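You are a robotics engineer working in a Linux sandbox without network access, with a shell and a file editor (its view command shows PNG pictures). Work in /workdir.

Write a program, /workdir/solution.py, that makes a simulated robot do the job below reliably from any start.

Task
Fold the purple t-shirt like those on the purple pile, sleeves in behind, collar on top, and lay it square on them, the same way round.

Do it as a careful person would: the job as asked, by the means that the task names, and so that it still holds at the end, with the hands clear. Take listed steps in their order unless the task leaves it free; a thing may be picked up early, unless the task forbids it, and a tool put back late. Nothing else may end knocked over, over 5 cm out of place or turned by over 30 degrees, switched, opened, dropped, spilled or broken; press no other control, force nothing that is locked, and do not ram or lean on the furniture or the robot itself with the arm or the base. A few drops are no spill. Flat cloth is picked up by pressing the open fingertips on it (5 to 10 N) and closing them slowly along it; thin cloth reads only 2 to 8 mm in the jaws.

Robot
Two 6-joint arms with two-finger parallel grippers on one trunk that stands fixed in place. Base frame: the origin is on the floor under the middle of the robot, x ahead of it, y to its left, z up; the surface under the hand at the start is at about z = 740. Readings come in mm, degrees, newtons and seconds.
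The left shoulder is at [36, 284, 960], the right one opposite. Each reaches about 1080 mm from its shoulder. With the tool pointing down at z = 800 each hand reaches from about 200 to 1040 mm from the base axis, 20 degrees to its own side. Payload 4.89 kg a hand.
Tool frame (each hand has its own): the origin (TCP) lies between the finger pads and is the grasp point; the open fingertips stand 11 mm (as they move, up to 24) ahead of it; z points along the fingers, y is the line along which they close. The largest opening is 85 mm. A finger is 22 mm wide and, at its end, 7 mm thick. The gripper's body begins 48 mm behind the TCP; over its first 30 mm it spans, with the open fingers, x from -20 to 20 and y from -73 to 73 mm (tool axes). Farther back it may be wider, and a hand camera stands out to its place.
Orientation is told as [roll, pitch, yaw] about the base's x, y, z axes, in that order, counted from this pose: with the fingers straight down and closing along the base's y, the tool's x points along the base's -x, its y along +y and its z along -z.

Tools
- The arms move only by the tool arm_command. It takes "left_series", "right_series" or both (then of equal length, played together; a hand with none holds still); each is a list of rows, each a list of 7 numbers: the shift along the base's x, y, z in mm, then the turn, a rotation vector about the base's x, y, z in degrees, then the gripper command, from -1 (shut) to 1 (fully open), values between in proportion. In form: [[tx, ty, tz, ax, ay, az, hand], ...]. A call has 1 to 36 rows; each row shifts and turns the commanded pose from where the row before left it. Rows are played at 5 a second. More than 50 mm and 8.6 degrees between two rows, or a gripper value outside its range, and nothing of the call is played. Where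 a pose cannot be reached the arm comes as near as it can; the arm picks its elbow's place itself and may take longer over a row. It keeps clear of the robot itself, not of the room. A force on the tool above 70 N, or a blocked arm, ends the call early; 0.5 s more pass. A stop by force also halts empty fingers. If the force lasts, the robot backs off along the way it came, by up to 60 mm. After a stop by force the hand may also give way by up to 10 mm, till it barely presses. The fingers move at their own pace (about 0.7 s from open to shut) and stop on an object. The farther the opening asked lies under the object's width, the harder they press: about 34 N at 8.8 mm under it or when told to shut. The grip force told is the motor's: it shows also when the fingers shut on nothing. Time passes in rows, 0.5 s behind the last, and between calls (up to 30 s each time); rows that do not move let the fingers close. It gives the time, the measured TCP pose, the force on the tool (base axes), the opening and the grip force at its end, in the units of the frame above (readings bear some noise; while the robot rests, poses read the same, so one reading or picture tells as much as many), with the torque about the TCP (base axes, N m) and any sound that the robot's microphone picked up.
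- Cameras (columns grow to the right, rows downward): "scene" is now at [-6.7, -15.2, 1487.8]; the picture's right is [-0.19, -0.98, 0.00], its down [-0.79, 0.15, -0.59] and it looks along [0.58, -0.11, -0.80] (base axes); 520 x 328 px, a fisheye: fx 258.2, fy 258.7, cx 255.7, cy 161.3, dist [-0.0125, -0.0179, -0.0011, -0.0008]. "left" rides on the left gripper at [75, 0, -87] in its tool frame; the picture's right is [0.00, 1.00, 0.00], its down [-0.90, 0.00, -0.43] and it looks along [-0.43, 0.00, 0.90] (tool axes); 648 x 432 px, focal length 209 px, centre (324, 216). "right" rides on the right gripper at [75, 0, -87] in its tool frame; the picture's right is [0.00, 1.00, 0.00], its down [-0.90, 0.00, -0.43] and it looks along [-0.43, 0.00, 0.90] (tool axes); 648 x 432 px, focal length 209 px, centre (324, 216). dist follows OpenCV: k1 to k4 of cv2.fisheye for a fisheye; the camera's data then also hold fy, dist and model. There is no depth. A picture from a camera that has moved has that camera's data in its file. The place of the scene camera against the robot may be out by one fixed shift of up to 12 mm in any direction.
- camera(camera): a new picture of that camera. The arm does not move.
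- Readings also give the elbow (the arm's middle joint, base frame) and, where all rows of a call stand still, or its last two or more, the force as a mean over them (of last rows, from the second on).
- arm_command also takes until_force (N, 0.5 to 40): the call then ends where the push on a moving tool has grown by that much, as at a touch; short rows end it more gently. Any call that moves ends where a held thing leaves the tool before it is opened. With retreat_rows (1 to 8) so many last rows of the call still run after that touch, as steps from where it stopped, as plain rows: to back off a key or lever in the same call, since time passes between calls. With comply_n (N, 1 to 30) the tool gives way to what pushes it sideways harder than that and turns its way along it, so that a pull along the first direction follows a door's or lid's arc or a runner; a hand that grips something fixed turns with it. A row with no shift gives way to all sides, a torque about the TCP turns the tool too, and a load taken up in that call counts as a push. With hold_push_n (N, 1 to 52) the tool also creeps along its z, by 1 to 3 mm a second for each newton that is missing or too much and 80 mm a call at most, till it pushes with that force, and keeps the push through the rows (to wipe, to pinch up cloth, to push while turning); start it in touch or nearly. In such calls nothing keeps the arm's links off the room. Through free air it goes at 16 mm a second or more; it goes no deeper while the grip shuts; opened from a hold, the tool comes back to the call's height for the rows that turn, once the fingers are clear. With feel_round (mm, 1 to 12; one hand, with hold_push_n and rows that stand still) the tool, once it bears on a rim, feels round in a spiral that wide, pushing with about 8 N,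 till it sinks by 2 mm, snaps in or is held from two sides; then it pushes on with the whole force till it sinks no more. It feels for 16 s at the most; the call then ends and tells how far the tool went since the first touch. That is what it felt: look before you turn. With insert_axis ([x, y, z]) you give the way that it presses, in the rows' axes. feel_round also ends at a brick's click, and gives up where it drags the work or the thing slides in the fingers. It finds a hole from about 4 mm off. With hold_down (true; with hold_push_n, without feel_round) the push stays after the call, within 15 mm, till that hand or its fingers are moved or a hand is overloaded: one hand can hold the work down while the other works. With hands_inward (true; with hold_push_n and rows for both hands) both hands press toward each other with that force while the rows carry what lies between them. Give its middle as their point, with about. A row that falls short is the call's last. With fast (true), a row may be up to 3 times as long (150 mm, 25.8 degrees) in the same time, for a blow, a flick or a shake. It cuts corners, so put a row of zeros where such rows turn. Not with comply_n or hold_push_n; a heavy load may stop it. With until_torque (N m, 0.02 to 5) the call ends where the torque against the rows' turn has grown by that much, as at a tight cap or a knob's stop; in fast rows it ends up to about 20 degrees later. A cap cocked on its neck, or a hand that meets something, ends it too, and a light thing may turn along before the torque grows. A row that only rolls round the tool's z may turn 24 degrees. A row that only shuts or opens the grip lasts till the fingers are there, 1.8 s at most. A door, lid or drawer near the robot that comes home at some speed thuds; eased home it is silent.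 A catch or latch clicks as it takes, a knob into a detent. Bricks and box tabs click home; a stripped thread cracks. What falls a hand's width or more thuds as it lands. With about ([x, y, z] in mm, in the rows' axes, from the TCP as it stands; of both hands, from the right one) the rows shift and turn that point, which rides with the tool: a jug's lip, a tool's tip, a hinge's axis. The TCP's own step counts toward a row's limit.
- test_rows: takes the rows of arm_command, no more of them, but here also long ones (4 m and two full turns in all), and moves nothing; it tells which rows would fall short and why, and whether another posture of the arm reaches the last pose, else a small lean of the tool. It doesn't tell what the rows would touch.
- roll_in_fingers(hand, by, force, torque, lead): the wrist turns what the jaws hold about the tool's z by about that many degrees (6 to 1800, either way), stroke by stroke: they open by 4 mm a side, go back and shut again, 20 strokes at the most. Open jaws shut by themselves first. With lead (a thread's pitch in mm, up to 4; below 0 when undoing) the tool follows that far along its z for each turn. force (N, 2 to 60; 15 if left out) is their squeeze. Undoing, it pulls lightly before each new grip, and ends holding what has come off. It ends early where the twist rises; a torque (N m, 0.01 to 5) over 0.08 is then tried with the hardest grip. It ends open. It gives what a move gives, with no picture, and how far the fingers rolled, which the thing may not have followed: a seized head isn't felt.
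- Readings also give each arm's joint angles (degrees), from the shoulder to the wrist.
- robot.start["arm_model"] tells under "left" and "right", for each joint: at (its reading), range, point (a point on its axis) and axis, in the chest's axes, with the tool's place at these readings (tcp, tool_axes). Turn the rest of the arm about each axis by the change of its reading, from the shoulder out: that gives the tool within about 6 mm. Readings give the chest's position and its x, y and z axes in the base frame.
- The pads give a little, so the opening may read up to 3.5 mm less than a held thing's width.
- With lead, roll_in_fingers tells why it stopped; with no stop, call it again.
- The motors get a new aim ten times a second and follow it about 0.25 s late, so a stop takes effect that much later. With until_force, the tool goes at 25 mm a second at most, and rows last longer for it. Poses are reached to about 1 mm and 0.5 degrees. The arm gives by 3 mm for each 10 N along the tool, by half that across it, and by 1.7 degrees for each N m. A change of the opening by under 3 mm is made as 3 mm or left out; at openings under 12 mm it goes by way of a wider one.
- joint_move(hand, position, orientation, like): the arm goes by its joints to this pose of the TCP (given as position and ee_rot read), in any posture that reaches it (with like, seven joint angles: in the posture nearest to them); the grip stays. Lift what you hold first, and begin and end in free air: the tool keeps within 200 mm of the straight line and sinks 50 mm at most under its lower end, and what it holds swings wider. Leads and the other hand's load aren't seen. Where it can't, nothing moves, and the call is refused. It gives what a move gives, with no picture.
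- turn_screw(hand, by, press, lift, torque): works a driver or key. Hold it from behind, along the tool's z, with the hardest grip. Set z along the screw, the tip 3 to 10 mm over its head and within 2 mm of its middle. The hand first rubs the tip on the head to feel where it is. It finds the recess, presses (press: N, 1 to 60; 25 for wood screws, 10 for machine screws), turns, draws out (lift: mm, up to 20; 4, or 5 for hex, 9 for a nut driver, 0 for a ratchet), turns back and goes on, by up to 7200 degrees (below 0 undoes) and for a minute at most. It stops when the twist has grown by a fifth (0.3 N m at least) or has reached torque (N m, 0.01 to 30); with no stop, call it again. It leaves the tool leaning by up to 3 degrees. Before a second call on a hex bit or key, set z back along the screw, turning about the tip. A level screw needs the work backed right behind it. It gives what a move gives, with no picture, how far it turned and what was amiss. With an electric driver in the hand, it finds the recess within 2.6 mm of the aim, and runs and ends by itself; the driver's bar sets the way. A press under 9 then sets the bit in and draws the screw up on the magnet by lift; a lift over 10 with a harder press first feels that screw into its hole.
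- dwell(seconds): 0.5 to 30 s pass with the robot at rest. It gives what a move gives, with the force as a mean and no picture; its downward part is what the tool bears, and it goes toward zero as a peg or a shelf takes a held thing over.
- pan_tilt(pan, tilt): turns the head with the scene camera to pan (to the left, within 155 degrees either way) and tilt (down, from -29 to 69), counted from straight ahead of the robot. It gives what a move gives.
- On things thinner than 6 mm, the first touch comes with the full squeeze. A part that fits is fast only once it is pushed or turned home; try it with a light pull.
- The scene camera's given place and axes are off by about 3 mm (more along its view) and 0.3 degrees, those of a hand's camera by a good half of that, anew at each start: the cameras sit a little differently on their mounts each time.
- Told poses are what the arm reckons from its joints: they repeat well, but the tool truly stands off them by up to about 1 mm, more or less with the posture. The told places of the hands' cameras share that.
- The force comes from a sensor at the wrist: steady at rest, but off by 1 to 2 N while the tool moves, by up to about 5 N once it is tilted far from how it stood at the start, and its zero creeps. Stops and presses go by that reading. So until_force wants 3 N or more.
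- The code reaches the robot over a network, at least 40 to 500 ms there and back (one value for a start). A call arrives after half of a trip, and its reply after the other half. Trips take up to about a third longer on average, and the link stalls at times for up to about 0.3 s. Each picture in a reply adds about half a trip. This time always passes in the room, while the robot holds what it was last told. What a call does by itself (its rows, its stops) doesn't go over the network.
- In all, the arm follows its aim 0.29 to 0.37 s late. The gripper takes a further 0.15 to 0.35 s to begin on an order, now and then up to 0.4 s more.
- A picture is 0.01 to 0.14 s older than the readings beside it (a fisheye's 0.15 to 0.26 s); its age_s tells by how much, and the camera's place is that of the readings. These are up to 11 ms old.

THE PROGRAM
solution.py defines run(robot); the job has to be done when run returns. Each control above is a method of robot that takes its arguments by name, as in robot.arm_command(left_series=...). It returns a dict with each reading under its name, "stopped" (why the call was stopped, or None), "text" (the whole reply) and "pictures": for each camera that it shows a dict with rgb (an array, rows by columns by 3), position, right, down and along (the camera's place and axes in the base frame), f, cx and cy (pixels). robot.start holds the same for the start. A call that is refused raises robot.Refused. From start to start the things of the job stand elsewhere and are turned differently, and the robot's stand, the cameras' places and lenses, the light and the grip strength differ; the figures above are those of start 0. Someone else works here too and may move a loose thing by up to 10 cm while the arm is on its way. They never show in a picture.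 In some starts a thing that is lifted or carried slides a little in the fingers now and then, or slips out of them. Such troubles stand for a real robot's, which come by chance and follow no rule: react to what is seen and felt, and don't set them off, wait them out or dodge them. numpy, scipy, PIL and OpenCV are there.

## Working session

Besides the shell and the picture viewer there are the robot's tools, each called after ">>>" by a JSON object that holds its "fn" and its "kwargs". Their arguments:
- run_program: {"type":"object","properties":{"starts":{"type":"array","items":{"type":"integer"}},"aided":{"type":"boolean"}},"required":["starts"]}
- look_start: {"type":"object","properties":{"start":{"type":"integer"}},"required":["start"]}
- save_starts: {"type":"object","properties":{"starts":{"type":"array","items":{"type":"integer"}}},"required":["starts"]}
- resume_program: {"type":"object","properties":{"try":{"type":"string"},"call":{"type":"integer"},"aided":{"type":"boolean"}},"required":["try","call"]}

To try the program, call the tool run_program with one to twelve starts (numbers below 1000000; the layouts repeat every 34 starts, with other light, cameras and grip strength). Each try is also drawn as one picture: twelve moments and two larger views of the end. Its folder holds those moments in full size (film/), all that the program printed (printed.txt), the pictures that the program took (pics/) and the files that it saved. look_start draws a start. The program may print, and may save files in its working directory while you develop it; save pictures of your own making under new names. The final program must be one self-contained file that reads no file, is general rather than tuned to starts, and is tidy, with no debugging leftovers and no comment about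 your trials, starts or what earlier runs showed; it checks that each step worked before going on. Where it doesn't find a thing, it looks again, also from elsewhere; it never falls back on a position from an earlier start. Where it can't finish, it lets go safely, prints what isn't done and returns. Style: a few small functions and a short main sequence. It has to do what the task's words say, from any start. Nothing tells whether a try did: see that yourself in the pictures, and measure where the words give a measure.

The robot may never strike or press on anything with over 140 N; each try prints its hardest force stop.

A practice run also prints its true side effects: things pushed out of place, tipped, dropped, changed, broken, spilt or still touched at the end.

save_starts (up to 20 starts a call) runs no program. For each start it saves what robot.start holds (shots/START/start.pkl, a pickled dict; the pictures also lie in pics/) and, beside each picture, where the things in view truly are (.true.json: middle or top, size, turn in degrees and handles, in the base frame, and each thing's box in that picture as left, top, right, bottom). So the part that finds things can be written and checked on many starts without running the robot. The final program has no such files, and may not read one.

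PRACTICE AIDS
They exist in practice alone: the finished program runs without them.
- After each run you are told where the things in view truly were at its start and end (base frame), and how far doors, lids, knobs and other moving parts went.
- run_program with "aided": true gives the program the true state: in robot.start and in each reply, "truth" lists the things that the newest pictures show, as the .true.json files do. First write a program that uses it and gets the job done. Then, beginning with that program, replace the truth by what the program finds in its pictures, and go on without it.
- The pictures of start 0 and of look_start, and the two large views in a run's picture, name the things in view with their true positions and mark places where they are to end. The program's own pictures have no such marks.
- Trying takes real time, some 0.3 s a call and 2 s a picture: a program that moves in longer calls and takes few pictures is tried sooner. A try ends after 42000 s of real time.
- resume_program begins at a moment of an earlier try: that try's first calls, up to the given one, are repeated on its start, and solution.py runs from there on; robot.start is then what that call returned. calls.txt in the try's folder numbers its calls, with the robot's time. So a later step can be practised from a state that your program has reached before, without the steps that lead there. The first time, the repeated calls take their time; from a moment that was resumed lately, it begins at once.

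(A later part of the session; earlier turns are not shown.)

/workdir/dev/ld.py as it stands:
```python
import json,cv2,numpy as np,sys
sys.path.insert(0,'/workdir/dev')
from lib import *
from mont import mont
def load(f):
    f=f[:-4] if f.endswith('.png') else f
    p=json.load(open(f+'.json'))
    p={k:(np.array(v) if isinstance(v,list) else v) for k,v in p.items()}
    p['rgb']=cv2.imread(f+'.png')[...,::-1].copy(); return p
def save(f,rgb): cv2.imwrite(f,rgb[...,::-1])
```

View /tmp/m1.png

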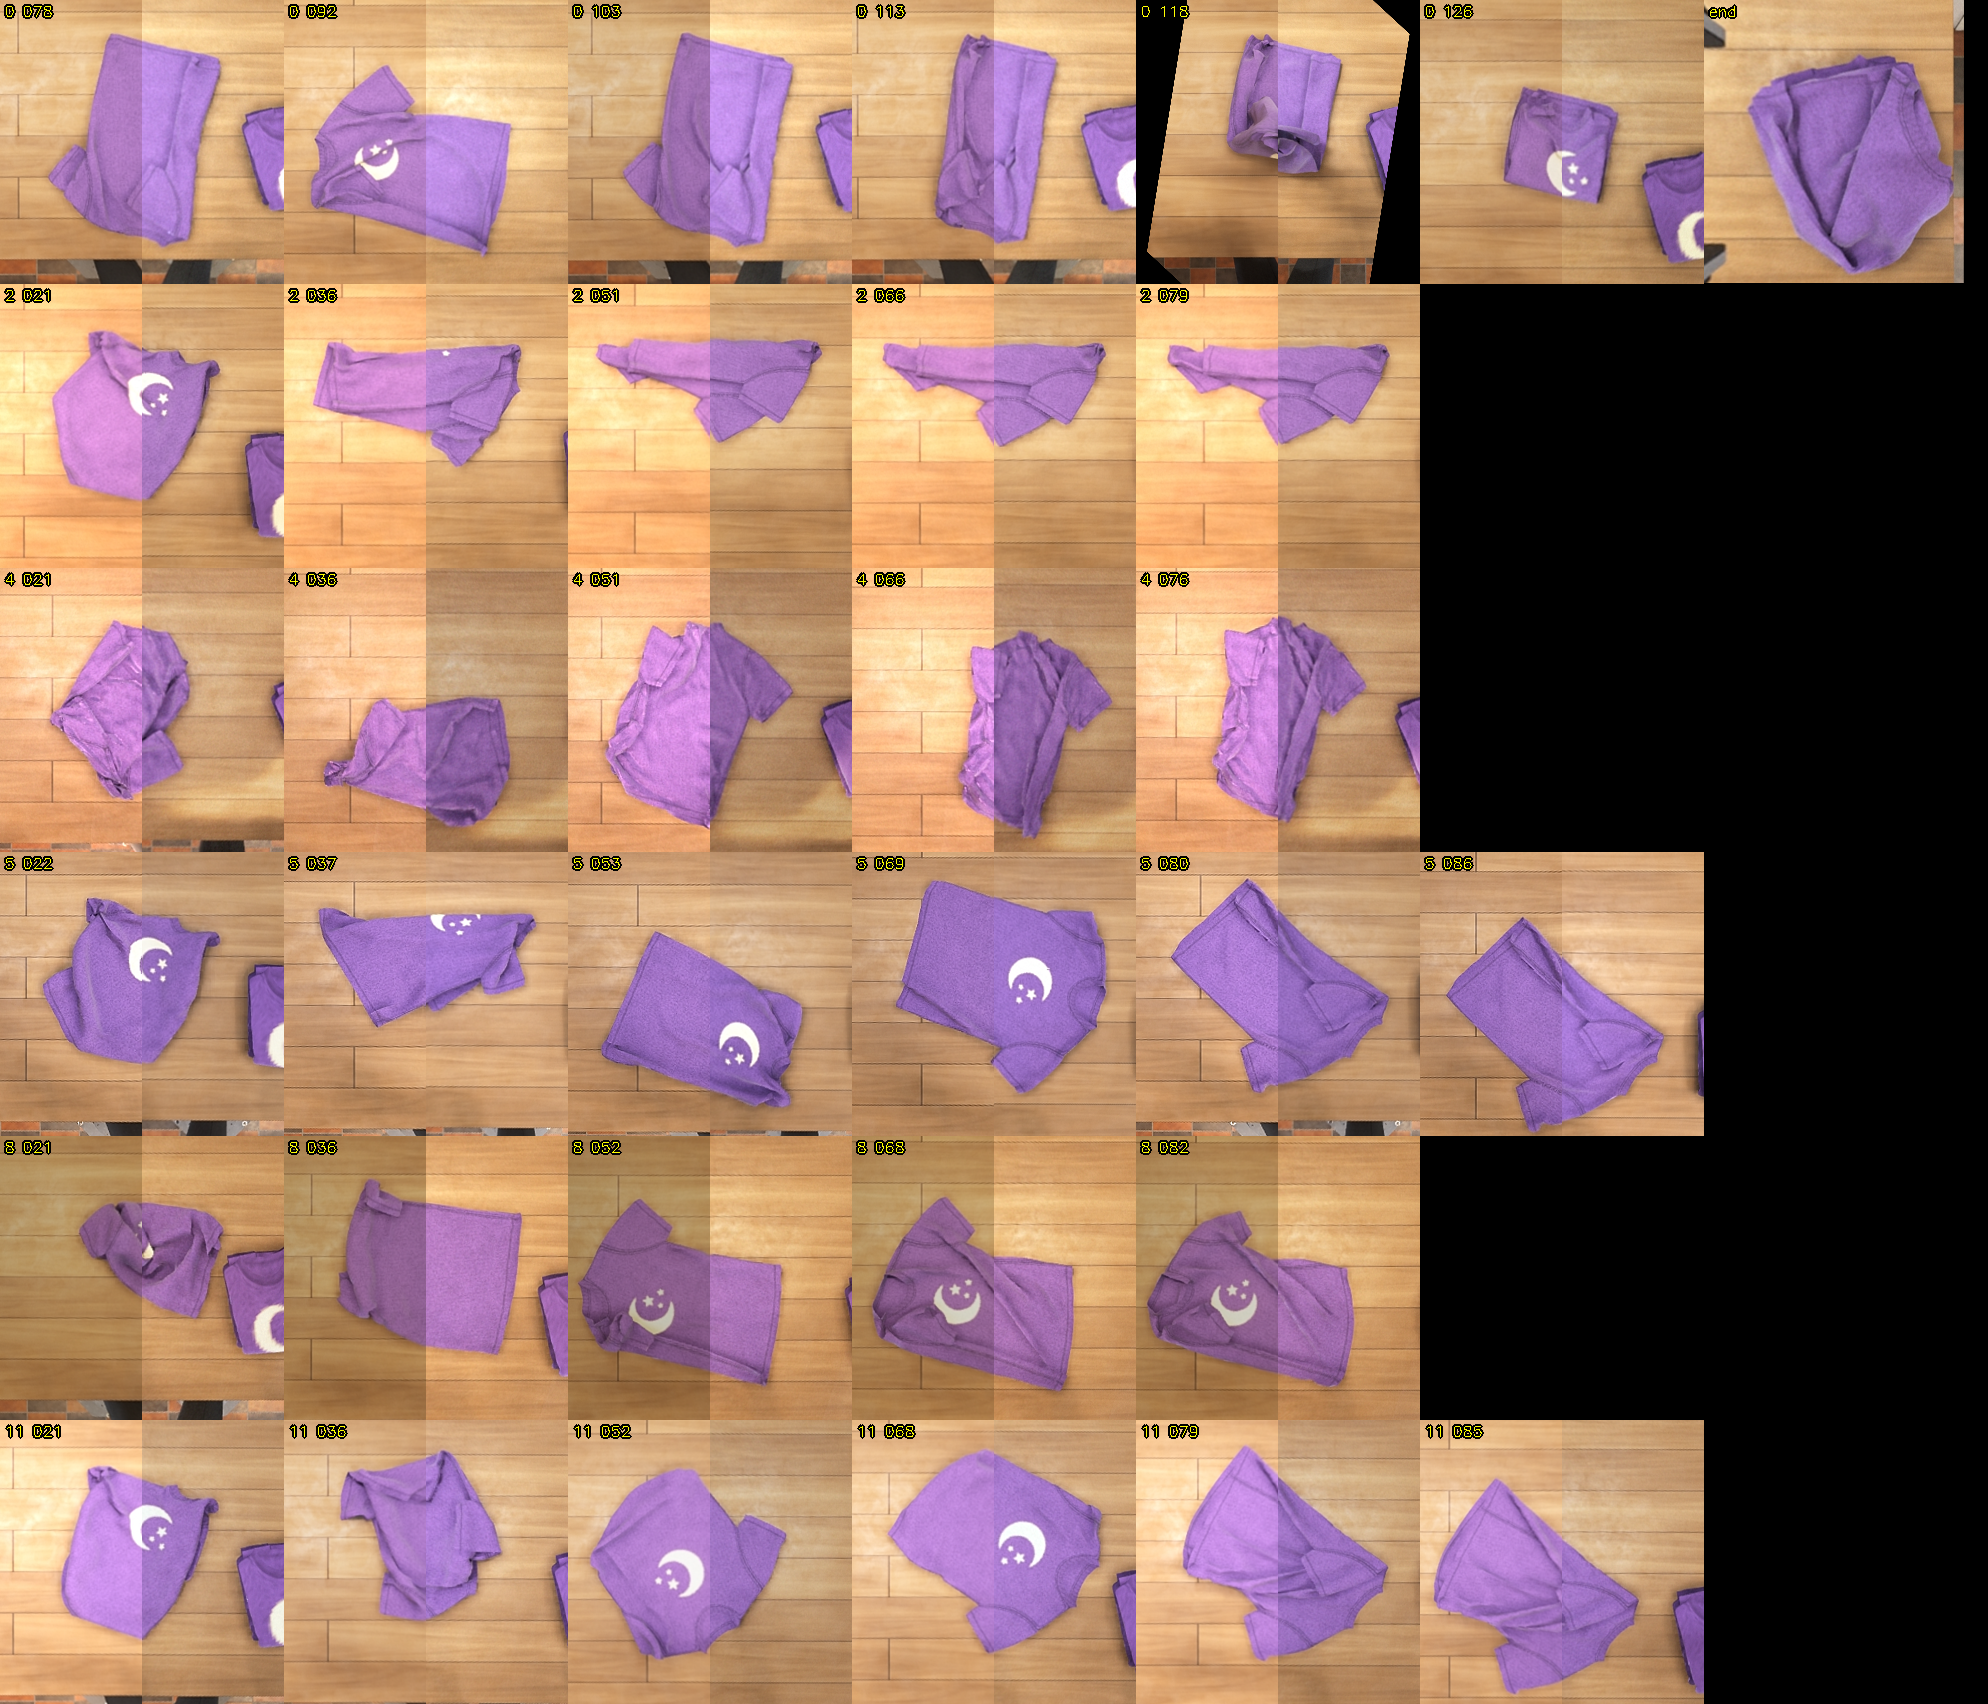

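View /tmp/m2.png

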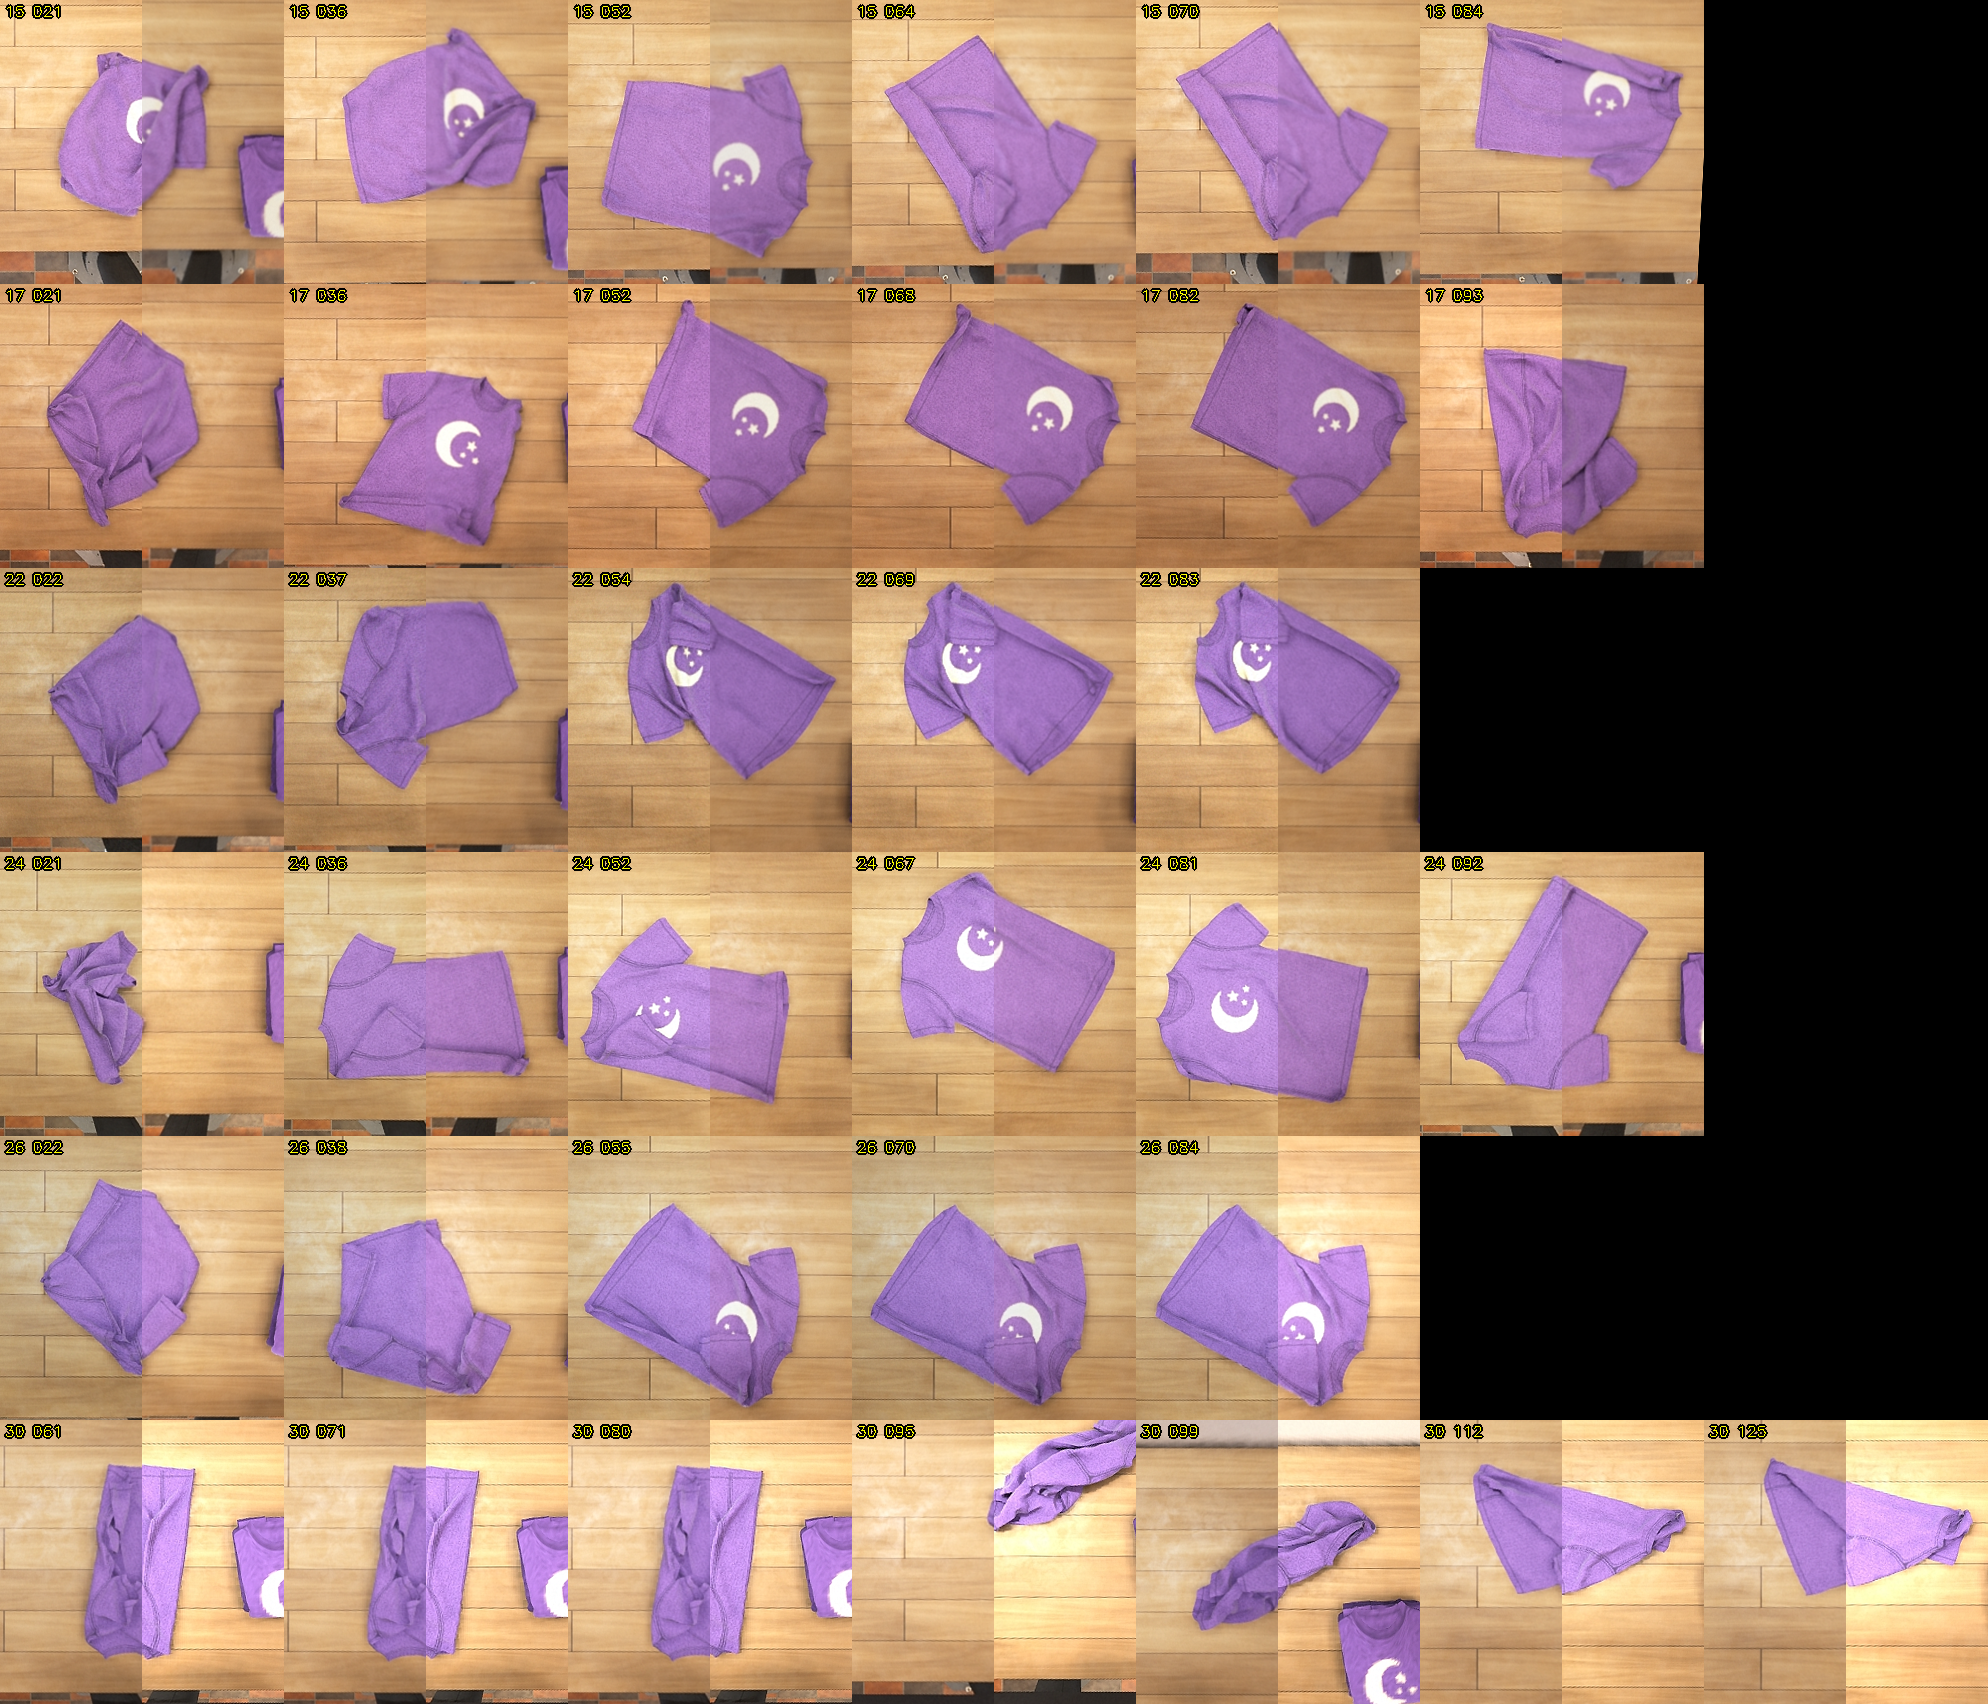

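```bash
cd /workdir; sed -n '/== grips/,$p' runs/012_start0/log.txt | cut -c1-260 | grep -v camera; ls runs/012_start0/pics | tail -30 | tr '\n' ' '; ls runs/012_start0/film
```

```text
== grips ('left', 'right') [ 349. -115.    3.  -45.] [347.  84.  17.  20.]
#82 arm_co  t=210.9 real=5740 l(458 255 771|-0 0 -4|F 0 -0 0|o 33.5) r(784 118 770|-0 -0 86|F 0 0 0|o 33.5) 
     T 784 99 742 | 726 -97 747 | 389 80 758 | 449 266 743 N 310 58 744 {'top_z': 770.0, 'lies_open': 0.73}
#83 arm_co  t=214.6 real=5801 l(459 255 766|0 0 -5|F 0 -0 9|o 3.2) r(784 118 766|-0 -0 86|F -1 -0 7|o 2.0) 
     T 794 105 741 | 737 -93 747 | 403 86 758 | 447 256 744 N 318 66 742 {'top_z': 770.0, 'lies_open': 0.73}
#84 arm_co  t=218.7 real=5883 l(418 50 770|30 -4 -5|F 1 -1 4|o 2.8) r(756 47 770|-4 -30 87|F 1 1 6|o 2.0) 
     T 778 66 748 | 737 -93 747 | 401 86 750 | 408 61 751 N 318 66 742 {'top_z': 776.0, 'lies_open': 0.57}
#85 arm_co  t=221.4 real=5942 l(418 49 770|30 -3 -5|F 0 -2 4|o 24.8) r(756 47 771|-4 -30 87|F 2 -1 0|o 24.0) 
     T 777 65 748 | 737 -92 747 | 400 84 748 | 415 65 760 N 318 64 742 {'top_z': 776.0, 'lies_open': 0.57}
#86 arm_co  t=223.5 real=5968 l(416 44 882|-0 -0 -4|F 0 -0 -0|o 24.0) r(754 40 879|-0 0 86|F 0 0 -0|o 24.0) 
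     T 782 72 750 | 737 -92 747 | 400 85 748 | 417 61 765 N 318 64 742 {'top_z': 776.0, 'lies_open': 0.58}
#87 arm_co  t=226.9 real=5974 l(532 149 1192|0 0 -90|F 0 0 -0|o 85.2) r(532 -110 1193|-0 0 90|F 1 0 -1|o 85.2) 
== strip Box(centre=array([542. ,  19.7]), heading=np.float64(170.72603569043844), length=np.float64(449.5779200614764), width=np.float64(226.11772140251404)) out 22.442021493188463 off [215.3  -2.5]
== slide 0 0.0 {'left': np.float64(427.1314243060451), 'right': np.float64(447.8228066899514)} {'left': np.float64(-90.0), 'right': np.float64(90.0)}
#91 arm_co  t=232.4 real=5995 l(357 141 774|0 -0 -99|F -0 -0 0|o 38.5) r(306 -33 774|0 0 81|F 0 0 0|o 38.0) 
     T 782 72 750 | 737 -92 747 | 400 85 747 | 417 61 765 N 318 64 742 {'top_z': 772.0, 'lies_open': 0.58}
#92 arm_co  t=235.4 real=6066 l(358 141 769|0 0 -99|F 2 0 6|o 2.8) r(307 -33 768|0 -0 81|F -0 -1 7|o 3.2) 
     T 774 77 751 | 730 -91 747 | 390 85 749 | 411 61 765 N 313 65 751 {'top_z': 772.0, 'lies_open': 0.57}
#93 arm_co  t=238.8 real=6187 l(554 109 934|-0 -0 -99|F 0 0 -1|o 2.8) r(504 -66 934|0 0 81|F 0 1 -1|o 3.2) 
     T 774 77 751 | 730 -91 747 | 550 -93 808 | 617 80 802 N 522 27 898 {'top_z': 930.0, 'lies_open': 0.36}
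== hem 2.6016115161294553 [-115.2  115.4]
#96 arm_co  t=243.6 real=6348 l(737 79 780|-25 0 -99|F -0 -0 -0|o 2.8) r(709 -99 781|25 0 81|F -0 2 2|o 3.2) 
     T 777 83 752 | 730 -91 747 | 615 -95 756 | 649 76 745 N 732 -14 750 {'top_z': 787.0, 'lies_open': 0.31}
#97 arm_co  t=245.4 real=6390 l(737 79 780|-25 0 -99|F -0 -0 -1|o 23.5) r(709 -98 780|25 0 81|F -0 2 1|o 24.5) 
     T 777 83 751 | 729 -91 747 | 614 -94 756 | 649 76 745 N 732 -14 748 {'top_z': 787.0, 'lies_open': 0.31}
#98 arm_co  t=247.7 real=6416 l(742 78 894|-0 0 -99|F 0 -0 -0|o 23.5) r(714 -100 894|0 -0 81|F 0 1 -1|o 24.5) 
     T 778 85 752 | 729 -91 747 | 614 -94 756 | 649 76 745 N 732 -14 746 {'top_z': 787.0, 'lies_open': 0.32}
#99 arm_co  t=250.1 real=6420 l(651 132 1192|0 -0 -90|F 0 0 -0|o 84.8) r(651 -128 1192|-0 0 90|F 1 1 -1|o 85.2) 
== packet Box(centre=array([644. ,   7.2]), heading=np.float64(346.8313014933761), length=np.float64(228.78400696498755), width=np.float64(238.71785931808165)) out 3.022085291256758 print 4237.5 [-61.7 -15.6]
#103 arm_co  t=254.7 real=6432 l(651 132 1192|0 0 -90|F 0 0 0|o 84.8) r(486 -275 1012|-0 0 90|F 1 2 0|o 85.2) 
== pile Box(centre=array([ 498.4, -315.8]), heading=np.float64(12.28903998179005), length=np.float64(212.9964410576447), width=np.float64(195.68646413623344))
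== corners {'left': array([95.4, 90. ]), 'right': array([ 95.9, -90. ])}
#105 arm_co  t=258.6 real=6447 l(758 73 778|-0 0 -103|F 1 0 0|o 46.0) r(717 -102 778|0 0 77|F 1 0 0|o 46.5) 
     T 778 85 751 | 729 -91 747 | 614 -94 756 | 649 76 745 N 732 -13 746 {'top_z': 787.0, 'lies_open': 0.32}
#106 arm_co  t=262.3 real=6538 l(758 73 769|0 -0 -103|F 0 -0 7|o 4.0) r(717 -102 771|0 -0 77|F -1 2 8|o 4.8) 
     T 762 84 745 | 722 -91 751 | 624 -97 755 | 661 74 745 N 743 -15 752 {'top_z': 784.0, 'lies_open': 0.3}
#107 arm_co  t=266.0 real=6615 l(591 113 1048|-0 0 -103|F 0 -0 -1|o 4.0) r(551 -64 1048|0 0 77|F 0 0 -2|o 4.8) 
     T 595 125 1025 | 555 -52 1028 | 559 -78 922 | 451 -3 741 N 519 -58 962 {'top_z': 1052.0, 'lies_open': 0.14}
#109 arm_co  t=270.4 real=6714 l(375 -251 1053|0 -0 -78|F 0 0 -1|o 3.5) r(413 -427 1052|0 0 102|F 1 1 -1|o 4.8) 
     T 372 -238 1030 | 412 -415 1032 | 424 -437 924 | 362 -305 741 N 381 -428 960 {'top_z': 1057.0, 'lies_open': 0.13}
#111 arm_co  t=275.4 real=6893 l(557 -210 818|-20 0 -77|F -0 0 -1|o 3.5) r(596 -386 819|20 -0 102|F -0 1 1|o 4.8) 
     T 546 -199 795 | 588 -375 799 | 504 -413 802 | 366 -308 741 N 515 -410 817 {'top_z': 827.0, 'lies_open': 0.32}
#112 arm_co  t=277.2 real=6951 l(557 -210 818|-20 0 -78|F -0 0 -1|o 25.5) r(596 -386 819|20 -0 102|F 0 2 1|o 25.5) 
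     T 554 -190 791 | 594 -373 796 | 500 -414 803 | 366 -308 741 N 510 -411 818 {'top_z': 830.0, 'lies_open': 0.33}
#113 arm_co  t=279.1 real=6999 l(561 -210 932|-0 -0 -78|F 0 -0 0|o 25.5) r(600 -386 932|0 0 102|F 1 1 -0|o 25.5) 
     T 553 -182 784 | 598 -375 793 | 500 -414 803 | 366 -308 741 N 509 -413 818 {'top_z': 825.0, 'lies_open': 0.33}
#114 arm_co  t=283.3 real=7009 l(440 450 1183|-0 0 0|F 0 -0 -0|o 85.2) r(600 -385 933|0 0 102|F 1 1 -1|o 25.5) 
#115 arm_co  t=285.1 real=7014 l(440 450 1183|0 0 0|F -0 -0 0|o 85.2) r(498 -286 1012|-0 -0 90|F 0 -0 -1|o 84.8) 
#117 arm_co  t=289.2 real=7024 l(440 450 1183|0 0 0|F 0 0 -0|o 85.2) r(440 -451 1182|0 0 0|F 1 1 -1|o 84.8) 
103_left.json 103_left.png 104_right.json 104_right.png 112_scene.json 112_scene.png 113_left.json 113_left.png 114_right.json 114_right.png 118_left.json 118_left.png 119_right.json 119_right.png 125_scene.json 125_scene.png 126_left.json 126_left.png 127_right.json 127_right.png 129_right.json 129_right.png 134_scene.json 134_scene.png 136_scene.json 136_scene.png 142_right.json 142_right.png 145_scene.json 145_scene.png 00_0s.png
01_13s.png
02_42s.png
03_69s.png
04_89s.png
05_108s.png
06_135s.png
07_148s.png
08_177s.png
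09_227s.png
10_267s.png
11_290s.png
```

View /workdir/runs/012_start0/film.png

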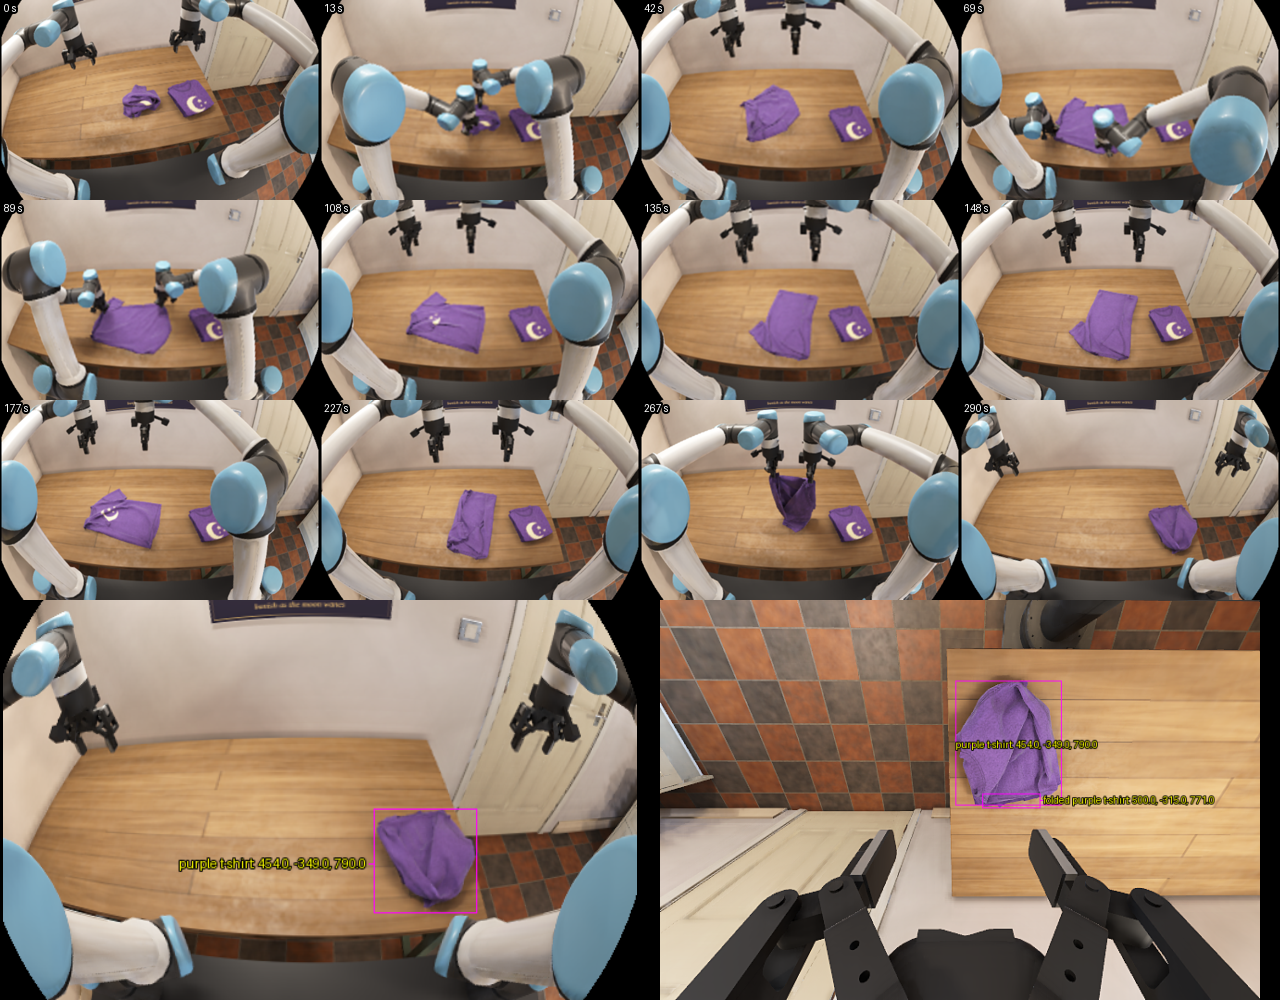

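```bash
cd /workdir; cat dev/looks.py; head -c 1500 runs/012_start0/calls.txt; ls runs/012_start0; for s in 0 2 4 5 8 11 15 17 22 24 26 30; do echo -n "$s: "; grep -A1 '^== LOOK' runs/012_start$s/log.txt >/dev/null; awk '/real=/{match($0,/real=[0-9]+/); r=substr($0,RSTART+5,RLENGTH-5)} /^== LOOK/{printf "%s ", r} END{print "| " r}' runs/012_start$s/log.txt; done
```

```text
import sys,glob,re,os;sys.path.insert(0,'/workdir/dev')
from ld import *
def looks(run):
    fs=sorted(glob.glob(run+'/pics/*.png')); out=[]
    for a,b in zip(fs,fs[1:]):
        if a.endswith('_left.png') and b.endswith('_right.png') and '000_' not in a: out.append((a,b))
    return out
def merged(a,b,half=350,res=1.6,c=None):
    A,B=load(a),load(b)
    if c is None: c=(A['position'][:2]+B['position'][:2])/2
    va,vb=[topview(p,c[0]-half,c[0]+half,c[1]-half,c[1]+half,res,745) for p in (A,B)]
    v=va.copy(); n=v.shape[1]//2; v[:,n:]=vb[:,n:]; return v
1 1.5 s pan_tilt
2 1.8 s camera
3 4.2 s camera
4 7.9 s arm_command
5 8.4 s camera
6 9.2 s camera
7 9.7 s camera
8 13.4 s arm_command
9 20.1 s arm_command
10 23.6 s arm_command
11 27.4 s arm_command
12 33.8 s arm_command
13 36.0 s arm_command
14 37.7 s arm_command
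15 42.2 s arm_command
16 42.6 s camera
17 43.4 s camera
18 43.9 s camera
19 49.9 s arm_command
20 56.6 s arm_command
21 60.5 s arm_command
22 62.9 s arm_command
23 69.3 s arm_command
24 71.1 s arm_command
25 72.9 s arm_command
26 76.6 s arm_command
27 77.0 s camera
28 77.8 s camera
29 78.4 s camera
30 82.8 s arm_command
31 89.4 s arm_command
32 92.7 s arm_command
33 95.3 s arm_command
34 95.7 s camera
35 101.8 s arm_command
36 103.7 s arm_command
37 105.4 s arm_command
38 108.4 s arm_command
39 108.8 s camera
40 109.7 s camera
41 110.2 s camera
42 113.7 s arm_command
43 120.3 s arm_command
44 128.2 s arm_command
45 129.8 s arm_command
46 132.1 s arm_command
47 135.4 s arm_command
48 135.9 s camera
49 136.6 s camera
50 137.3 s camera
51 139.9 s arm_command
52 141.6 s arm_command
53 143.7 s arm_command
54 144.1 s camera
55 144.9 s camera
56 145.7 s camera
57 147.9 s arm_command
58 148.3 s camera
59 149.2 s camera
60 149.7 s camera
61 155.6 s arm_command
62 158.4 s arm_command
63 162.2 s arm_command
64 164.2 s arm_command
65 164.6 s camera
66 170.5 s arm_command
67 172.4 s arm_command
68 174.2 s arm_command
69 177.0 s arm_command
70 177.4 s camera
71 178.3 s camera
72 178.9 s camera
73 182.5 s arm_command
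74 189.4 s armcalls.txt
film
film.png
log.txt
pics
printed.txt
solution.py
0: 29 2221 3257 4140 4859 5372 | 7024
2: 23 1631 2583 3329 4282 5018 | 5018
4: 23 1513 2793 3722 4154 4194 | 4194
5: 30 2031 2907 3989 4672 5243 | 5243
8: 24 1460 2580 3540 4223 4892 | 4892
11: 21 1561 2624 3562 4264 4709 | 4709
15: 21 1783 3054 3670 4404 5206 | 5206
17: 22 1481 2708 3472 4208 4894 | 5371
22: 22 1929 3150 3937 4861 5445 | 5445
24: 27 1698 2914 3728 4395 5144 | 5570
26: 24 2077 3311 4175 4896 5376 | 5376
30: 22 2081 3286 5599 5981 6492 | 6492
```

```bash
cd /workdir; sed -n '/LOOK 2/,/LOOK 3/p' runs/012_start0/log.txt | cut -c1-200;  sed -n '/== strip/,/LOOK 3/p' runs/012_start30/log.txt | cut -c1-250 | grep -v camera
```

```text
== LOOK 2 area 134175.0 print 0.0 support 762 Box(centre=array([488.9, -74.2]), heading=np.float64(94.58197285705062), length=0, width=0)
== hold 400 [585. 336. 638. -31.] [ 401. -129.   31. -152.] 0.0
#30 arm_co  t=82.8 real=3289 l(585 336 771|-0 0 -9|F 0 0 0|o 40.5) r(638 -31 770|0 0 49|F 0 0 0|o 40.5) 
     T 646 -44 742 | 400 8 742 | 486 193 741 | 708 291 755 N 439 352 762 {'top_z': 771.0, 'lies_open': 0.74}
#31 arm_co  t=89.4 real=3577 l(586 335 766|0 0 -9|F -1 0 7|o 3.2) r(638 -30 767|0 0 49|F -1 2 8|o 4.0) 
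     T 635 -34 741 | 404 9 742 | 487 196 741 | 711 303 753 N 444 376 758 {'top_z': 775.0, 'lies_open': 0.74}
#32 arm_co  t=92.7 real=3671 l(600 273 1219|0 0 -2|F 0 -0 -1|o 3.2) r(692 -70 1218|0 0 56|F 0 0 -1|o 4.0) 
     T 690 -74 1192 | 681 -82 893 | 541 256 828 | 670 235 1121 N 540 305 1109 {'top_z': 1225.0, 'lies_open': 0.22}
#33 arm_co  t=95.3 real=3728 l(594 299 1220|-0 -0 -2|F 1 -3 -0|o 3.2) r(700 -97 1219|0 -0 56|F -1 2 -0|o 4.0) stopped in row 4 (right hand): the force on the tool changed by as much as was asked; the 
     T 697 -100 1193 | 701 -71 896 | 556 246 831 | 669 230 1141 N 532 314 1107 {'top_z': 1226.0, 'lies_open': 0.2}
#34 camera scene
== print pixels 1
== lay 0.0 Box(centre=array([397.3, 202.4]), heading=-15, length=0, width=0) 1 401.71297459275803
#35 arm_co  t=101.8 real=4008 l(450 397 774|0 0 -32|F 0 -2 2|o 3.2) r(346 8 771|-0 -0 26|F 2 2 0|o 4.0) 
     T 342 6 746 | 623 -45 744 | 759 289 743 | 549 314 756 N 499 411 744 {'top_z': 780.0, 'lies_open': 0.73}
#36 arm_co  t=103.7 real=4074 l(449 397 773|0 0 -32|F 0 0 1|o 34.0) r(346 8 771|-0 0 26|F 1 1 -0|o 33.5) 
     T 343 8 746 | 623 -45 744 | 759 289 743 | 546 314 755 N 500 411 742 {'top_z': 780.0, 'lies_open': 0.74}
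#37 arm_co  t=105.4 real=4132 l(450 397 887|0 0 -32|F 1 -0 -0|o 34.0) r(345 8 886|0 0 26|F 0 1 -1|o 34.0) 
     T 343 8 746 | 623 -45 744 | 759 289 743 | 547 314 755 N 501 412 742 {'top_z': 784.0, 'lies_open': 0.74}
#38 arm_co  t=108.4 real=4140 l(591 280 1193|-0 -0 -90|F 0 0 -0|o 85.2) r(591 21 1192|0 -0 90|F 0 0 -1|o 85.2) 
#39 camera scene
#40 camera left
#41 camera right
== LOOK 3 area 134425.0 print 1562.5 support 822 Box(centre=array([459.7, -27. ]), heading=np.float64(82.2785359898865), length=0, width=0)
== strip Box(centre=array([515.2,  19.7]), heading=np.float64(172.36395894022144), length=np.float64(447.4894669529394), width=np.float64(209.21962793555522)) out 15.034420106160724 off [220.7  -9.3]
== slide 0 0.0 {'left': np.float64(431.97682134951754), 'right': np.float64(431.86748333291564)} {'left': np.float64(-82.60981396777761), 'right': np.float64(82.60981396777761)}
#49 arm_co  t=115.4 real=4665 l(320 129 775|-0 0 -98|F -0 -0 0|o 38.4) r(298 -35 774|-0 0 82|F 0 0 1|o 38.0) 
     T 722 47 752 | 729 -39 744 | 372 93 746 | 408 54 764 N 294 43 742 {'top_z': 782.0, 'lies_open': 0.55}
#50 arm_co  t=118.1 real=4793 l(320 129 768|-0 0 -98|F 0 1 6|o 0.0) r(298 -34 769|-0 -0 82|F 1 -1 6|o 2.8) 
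     T 717 46 752 | 725 -40 744 | 362 95 746 | 400 58 764 N 285 42 745 {'top_z': 782.0, 'lies_open': 0.55}
== missed
#51 arm_co  t=120.9 real=4917 l(320 129 770|-0 0 -98|F -0 0 1|o 34.0) r(298 -34 770|-0 -0 82|F 0 -0 1|o 33.5) 
     T 717 46 752 | 725 -40 744 | 368 94 746 | 405 57 764 N 290 46 742 {'top_z': 781.0, 'lies_open': 0.55}
#52 arm_co  t=122.2 real=4940 l(320 130 881|-0 0 -98|F -1 -0 0|o 34.0) r(298 -35 881|0 0 82|F -0 -0 0|o 33.5) 
     T 717 46 752 | 725 -40 744 | 367 94 746 | 405 57 764 N 288 44 742 {'top_z': 781.0, 'lies_open': 0.55}
#53 arm_co  t=124.8 real=4945 l(510 141 1192|0 0 -90|F -0 0 -0|o 85.2) r(510 -119 1192|-0 0 90|F -0 0 0|o 85.2) 
== strip Box(centre=array([511.9,  21.3]), heading=np.float64(172.25858210347434), length=np.float64(447.6056986654743), width=np.float64(210.41259744267012)) out 18.099372283189325 off [224.2 -10.5]
== slide 0 0.0 {'left': np.float64(434.62987396963587), 'right': np.float64(423.32308934399066)} {'left': np.float64(-83.20629872133506), 'right': np.float64(83.20629872133506)}
#57 arm_co  t=128.5 real=4962 l(314 132 774|-0 -0 -97|F 0 0 0|o 38.0) r(303 -34 774|0 -0 83|F 0 0 1|o 38.4) 
     T 717 46 752 | 725 -40 744 | 367 94 746 | 405 57 764 N 288 45 742 {'top_z': 781.0, 'lies_open': 0.55}
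#58 arm_co  t=131.6 real=5051 l(315 131 768|-0 -0 -98|F -1 1 9|o 0.4) r(303 -34 770|0 -0 83|F -0 0 6|o 2.8) 
     T 717 46 752 | 725 -40 744 | 361 95 746 | 399 59 765 N 286 42 745 {'top_z': 783.0, 'lies_open': 0.55}
== missed
#59 arm_co  t=134.0 real=5120 l(314 131 769|-0 -0 -98|F -1 -0 1|o 34.4) r(303 -34 771|0 -0 83|F -0 0 1|o 34.0) 
     T 717 46 752 | 725 -40 744 | 368 93 746 | 406 57 764 N 291 45 742 {'top_z': 782.0, 'lies_open': 0.55}
#60 arm_co  t=135.3 real=5143 l(314 132 880|0 -0 -98|F 0 -0 0|o 34.4) r(302 -34 882|0 0 83|F 0 -0 0|o 34.0) 
     T 717 46 752 | 725 -40 744 | 367 94 747 | 405 58 764 N 288 44 742 {'top_z': 782.0, 'lies_open': 0.55}
#61 arm_co  t=137.7 real=5148 l(510 140 1192|-0 0 -90|F -0 -0 0|o 85.2) r(510 -119 1193|-0 -0 90|F 0 0 0|o 85.2) 
== strip Box(centre=array([512.4,  21.4]), heading=np.float64(172.32440122816706), length=np.float64(446.33541264562365), width=np.float64(211.2446099634225)) out 18.56670817557182 off [223.7 -10.7]
== slide 0 0.0 {'left': np.float64(434.40921181508565), 'right': np.float64(418.3280619489866)} {'left': np.float64(-83.62230498171125), 'right': np.float64(83.62230498171125)}
#65 arm_co  t=141.3 real=5164 l(314 133 774|0 0 -98|F 0 0 1|o 38.0) r(308 -35 774|0 0 82|F 0 0 1|o 38.4) 
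#66 arm_co  t=144.2 real=5246 l(314 132 768|0 0 -98|F -0 0 6|o 1.6) r(308 -35 769|0 0 82|F -1 -0 6|o 2.8) 
     T 717 46 752 | 725 -40 744 | 362 94 746 | 401 60 764 N 290 40 745 {'top_z': 782.0, 'lies_open': 0.54}
#67 arm_co  t=147.4 real=5316 l(513 106 934|0 0 -98|F 0 0 -0|o 0.8) r(506 -63 936|0 0 82|F -0 0 1|o 2.8) 
     T 717 46 752 | 725 -40 744 | 570 -47 807 | 572 62 785 N 488 14 919 {'top_z': 935.0, 'lies_open': 0.35}
== TROUBLE the cloth slipped, or a hand was stopped
#68 arm_co  t=149.1 real=5347 l(513 106 934|0 0 -98|F 0 0 0|o 33.5) r(506 -63 936|0 0 82|F -0 0 0|o 2.8) 
     T 716 46 752 | 725 -40 744 | 542 -76 800 | 554 61 758 N 496 -3 874 {'top_z': 924.0, 'lies_open': 0.35}
#69 arm_co  t=150.5 real=5368 l(513 106 1050|0 0 -98|F -0 0 0|o 34.0) r(506 -63 936|0 0 82|F -0 0 0|o 2.8) 
     T 716 46 752 | 725 -40 744 | 546 -75 801 | 554 61 758 N 495 -4 873 {'top_z': 924.0, 'lies_open': 0.35}
#70 arm_co  t=153.8 real=5421 l(440 451 1182|-0 0 -0|F 0 0 0|o 85.2) r(506 -63 936|0 0 82|F -0 0 0|o 2.8) 
     T 716 46 752 | 725 -40 744 | 545 -75 801 | 554 61 758 N 496 -4 873 {'top_z': 924.0, 'lies_open': 0.35}
#71 arm_co  t=160.4 real=5536 l(440 450 1182|0 -0 -0|F -0 -0 -0|o 85.2) r(809 -279 777|-0 -0 82|F -0 0 1|o 2.8) 
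     T 601 145 742 | 689 45 742 | 825 -171 741 | 658 25 786 N 769 -224 764 {'top_z': 800.0, 'lies_open': 0.33}
#72 arm_co  t=161.9 real=5561 l(440 450 1182|0 -0 -0|F -0 -0 -1|o 85.2) r(809 -279 777|-0 -0 82|F 0 0 1|o 34.0) 
     T 601 144 742 | 689 45 742 | 826 -172 741 | 657 26 784 N 759 -223 762 {'top_z': 798.0, 'lies_open': 0.34}
#73 arm_co  t=163.3 real=5581 l(440 450 1182|0 -0 -0|F -0 0 -0|o 85.2) r(809 -279 892|-0 -0 82|F 0 0 0|o 34.0) 
     T 601 144 742 | 689 45 742 | 826 -172 741 | 657 26 784 N 758 -223 764 {'top_z': 798.0, 'lies_open': 0.34}
#74 arm_co  t=166.4 real=5590 l(483 259 1192|-0 0 -90|F -0 0 0|o 85.2) r(483 -1 1192|0 0 90|F 0 0 1|o 85.2) 
#78 arm_co  t=170.2 real=5599 l(714 67 1192|0 -0 -90|F -0 -0 0|o 85.2) r(714 -192 1192|-0 0 90|F 0 0 0|o 85.2) 
== LOOK 3 area 59362.5 print 0.0 support 277 Box(centre=array([ 927.6, -203.2]), heading=np.float64(122.94312245063954), length=0, width=0)
```

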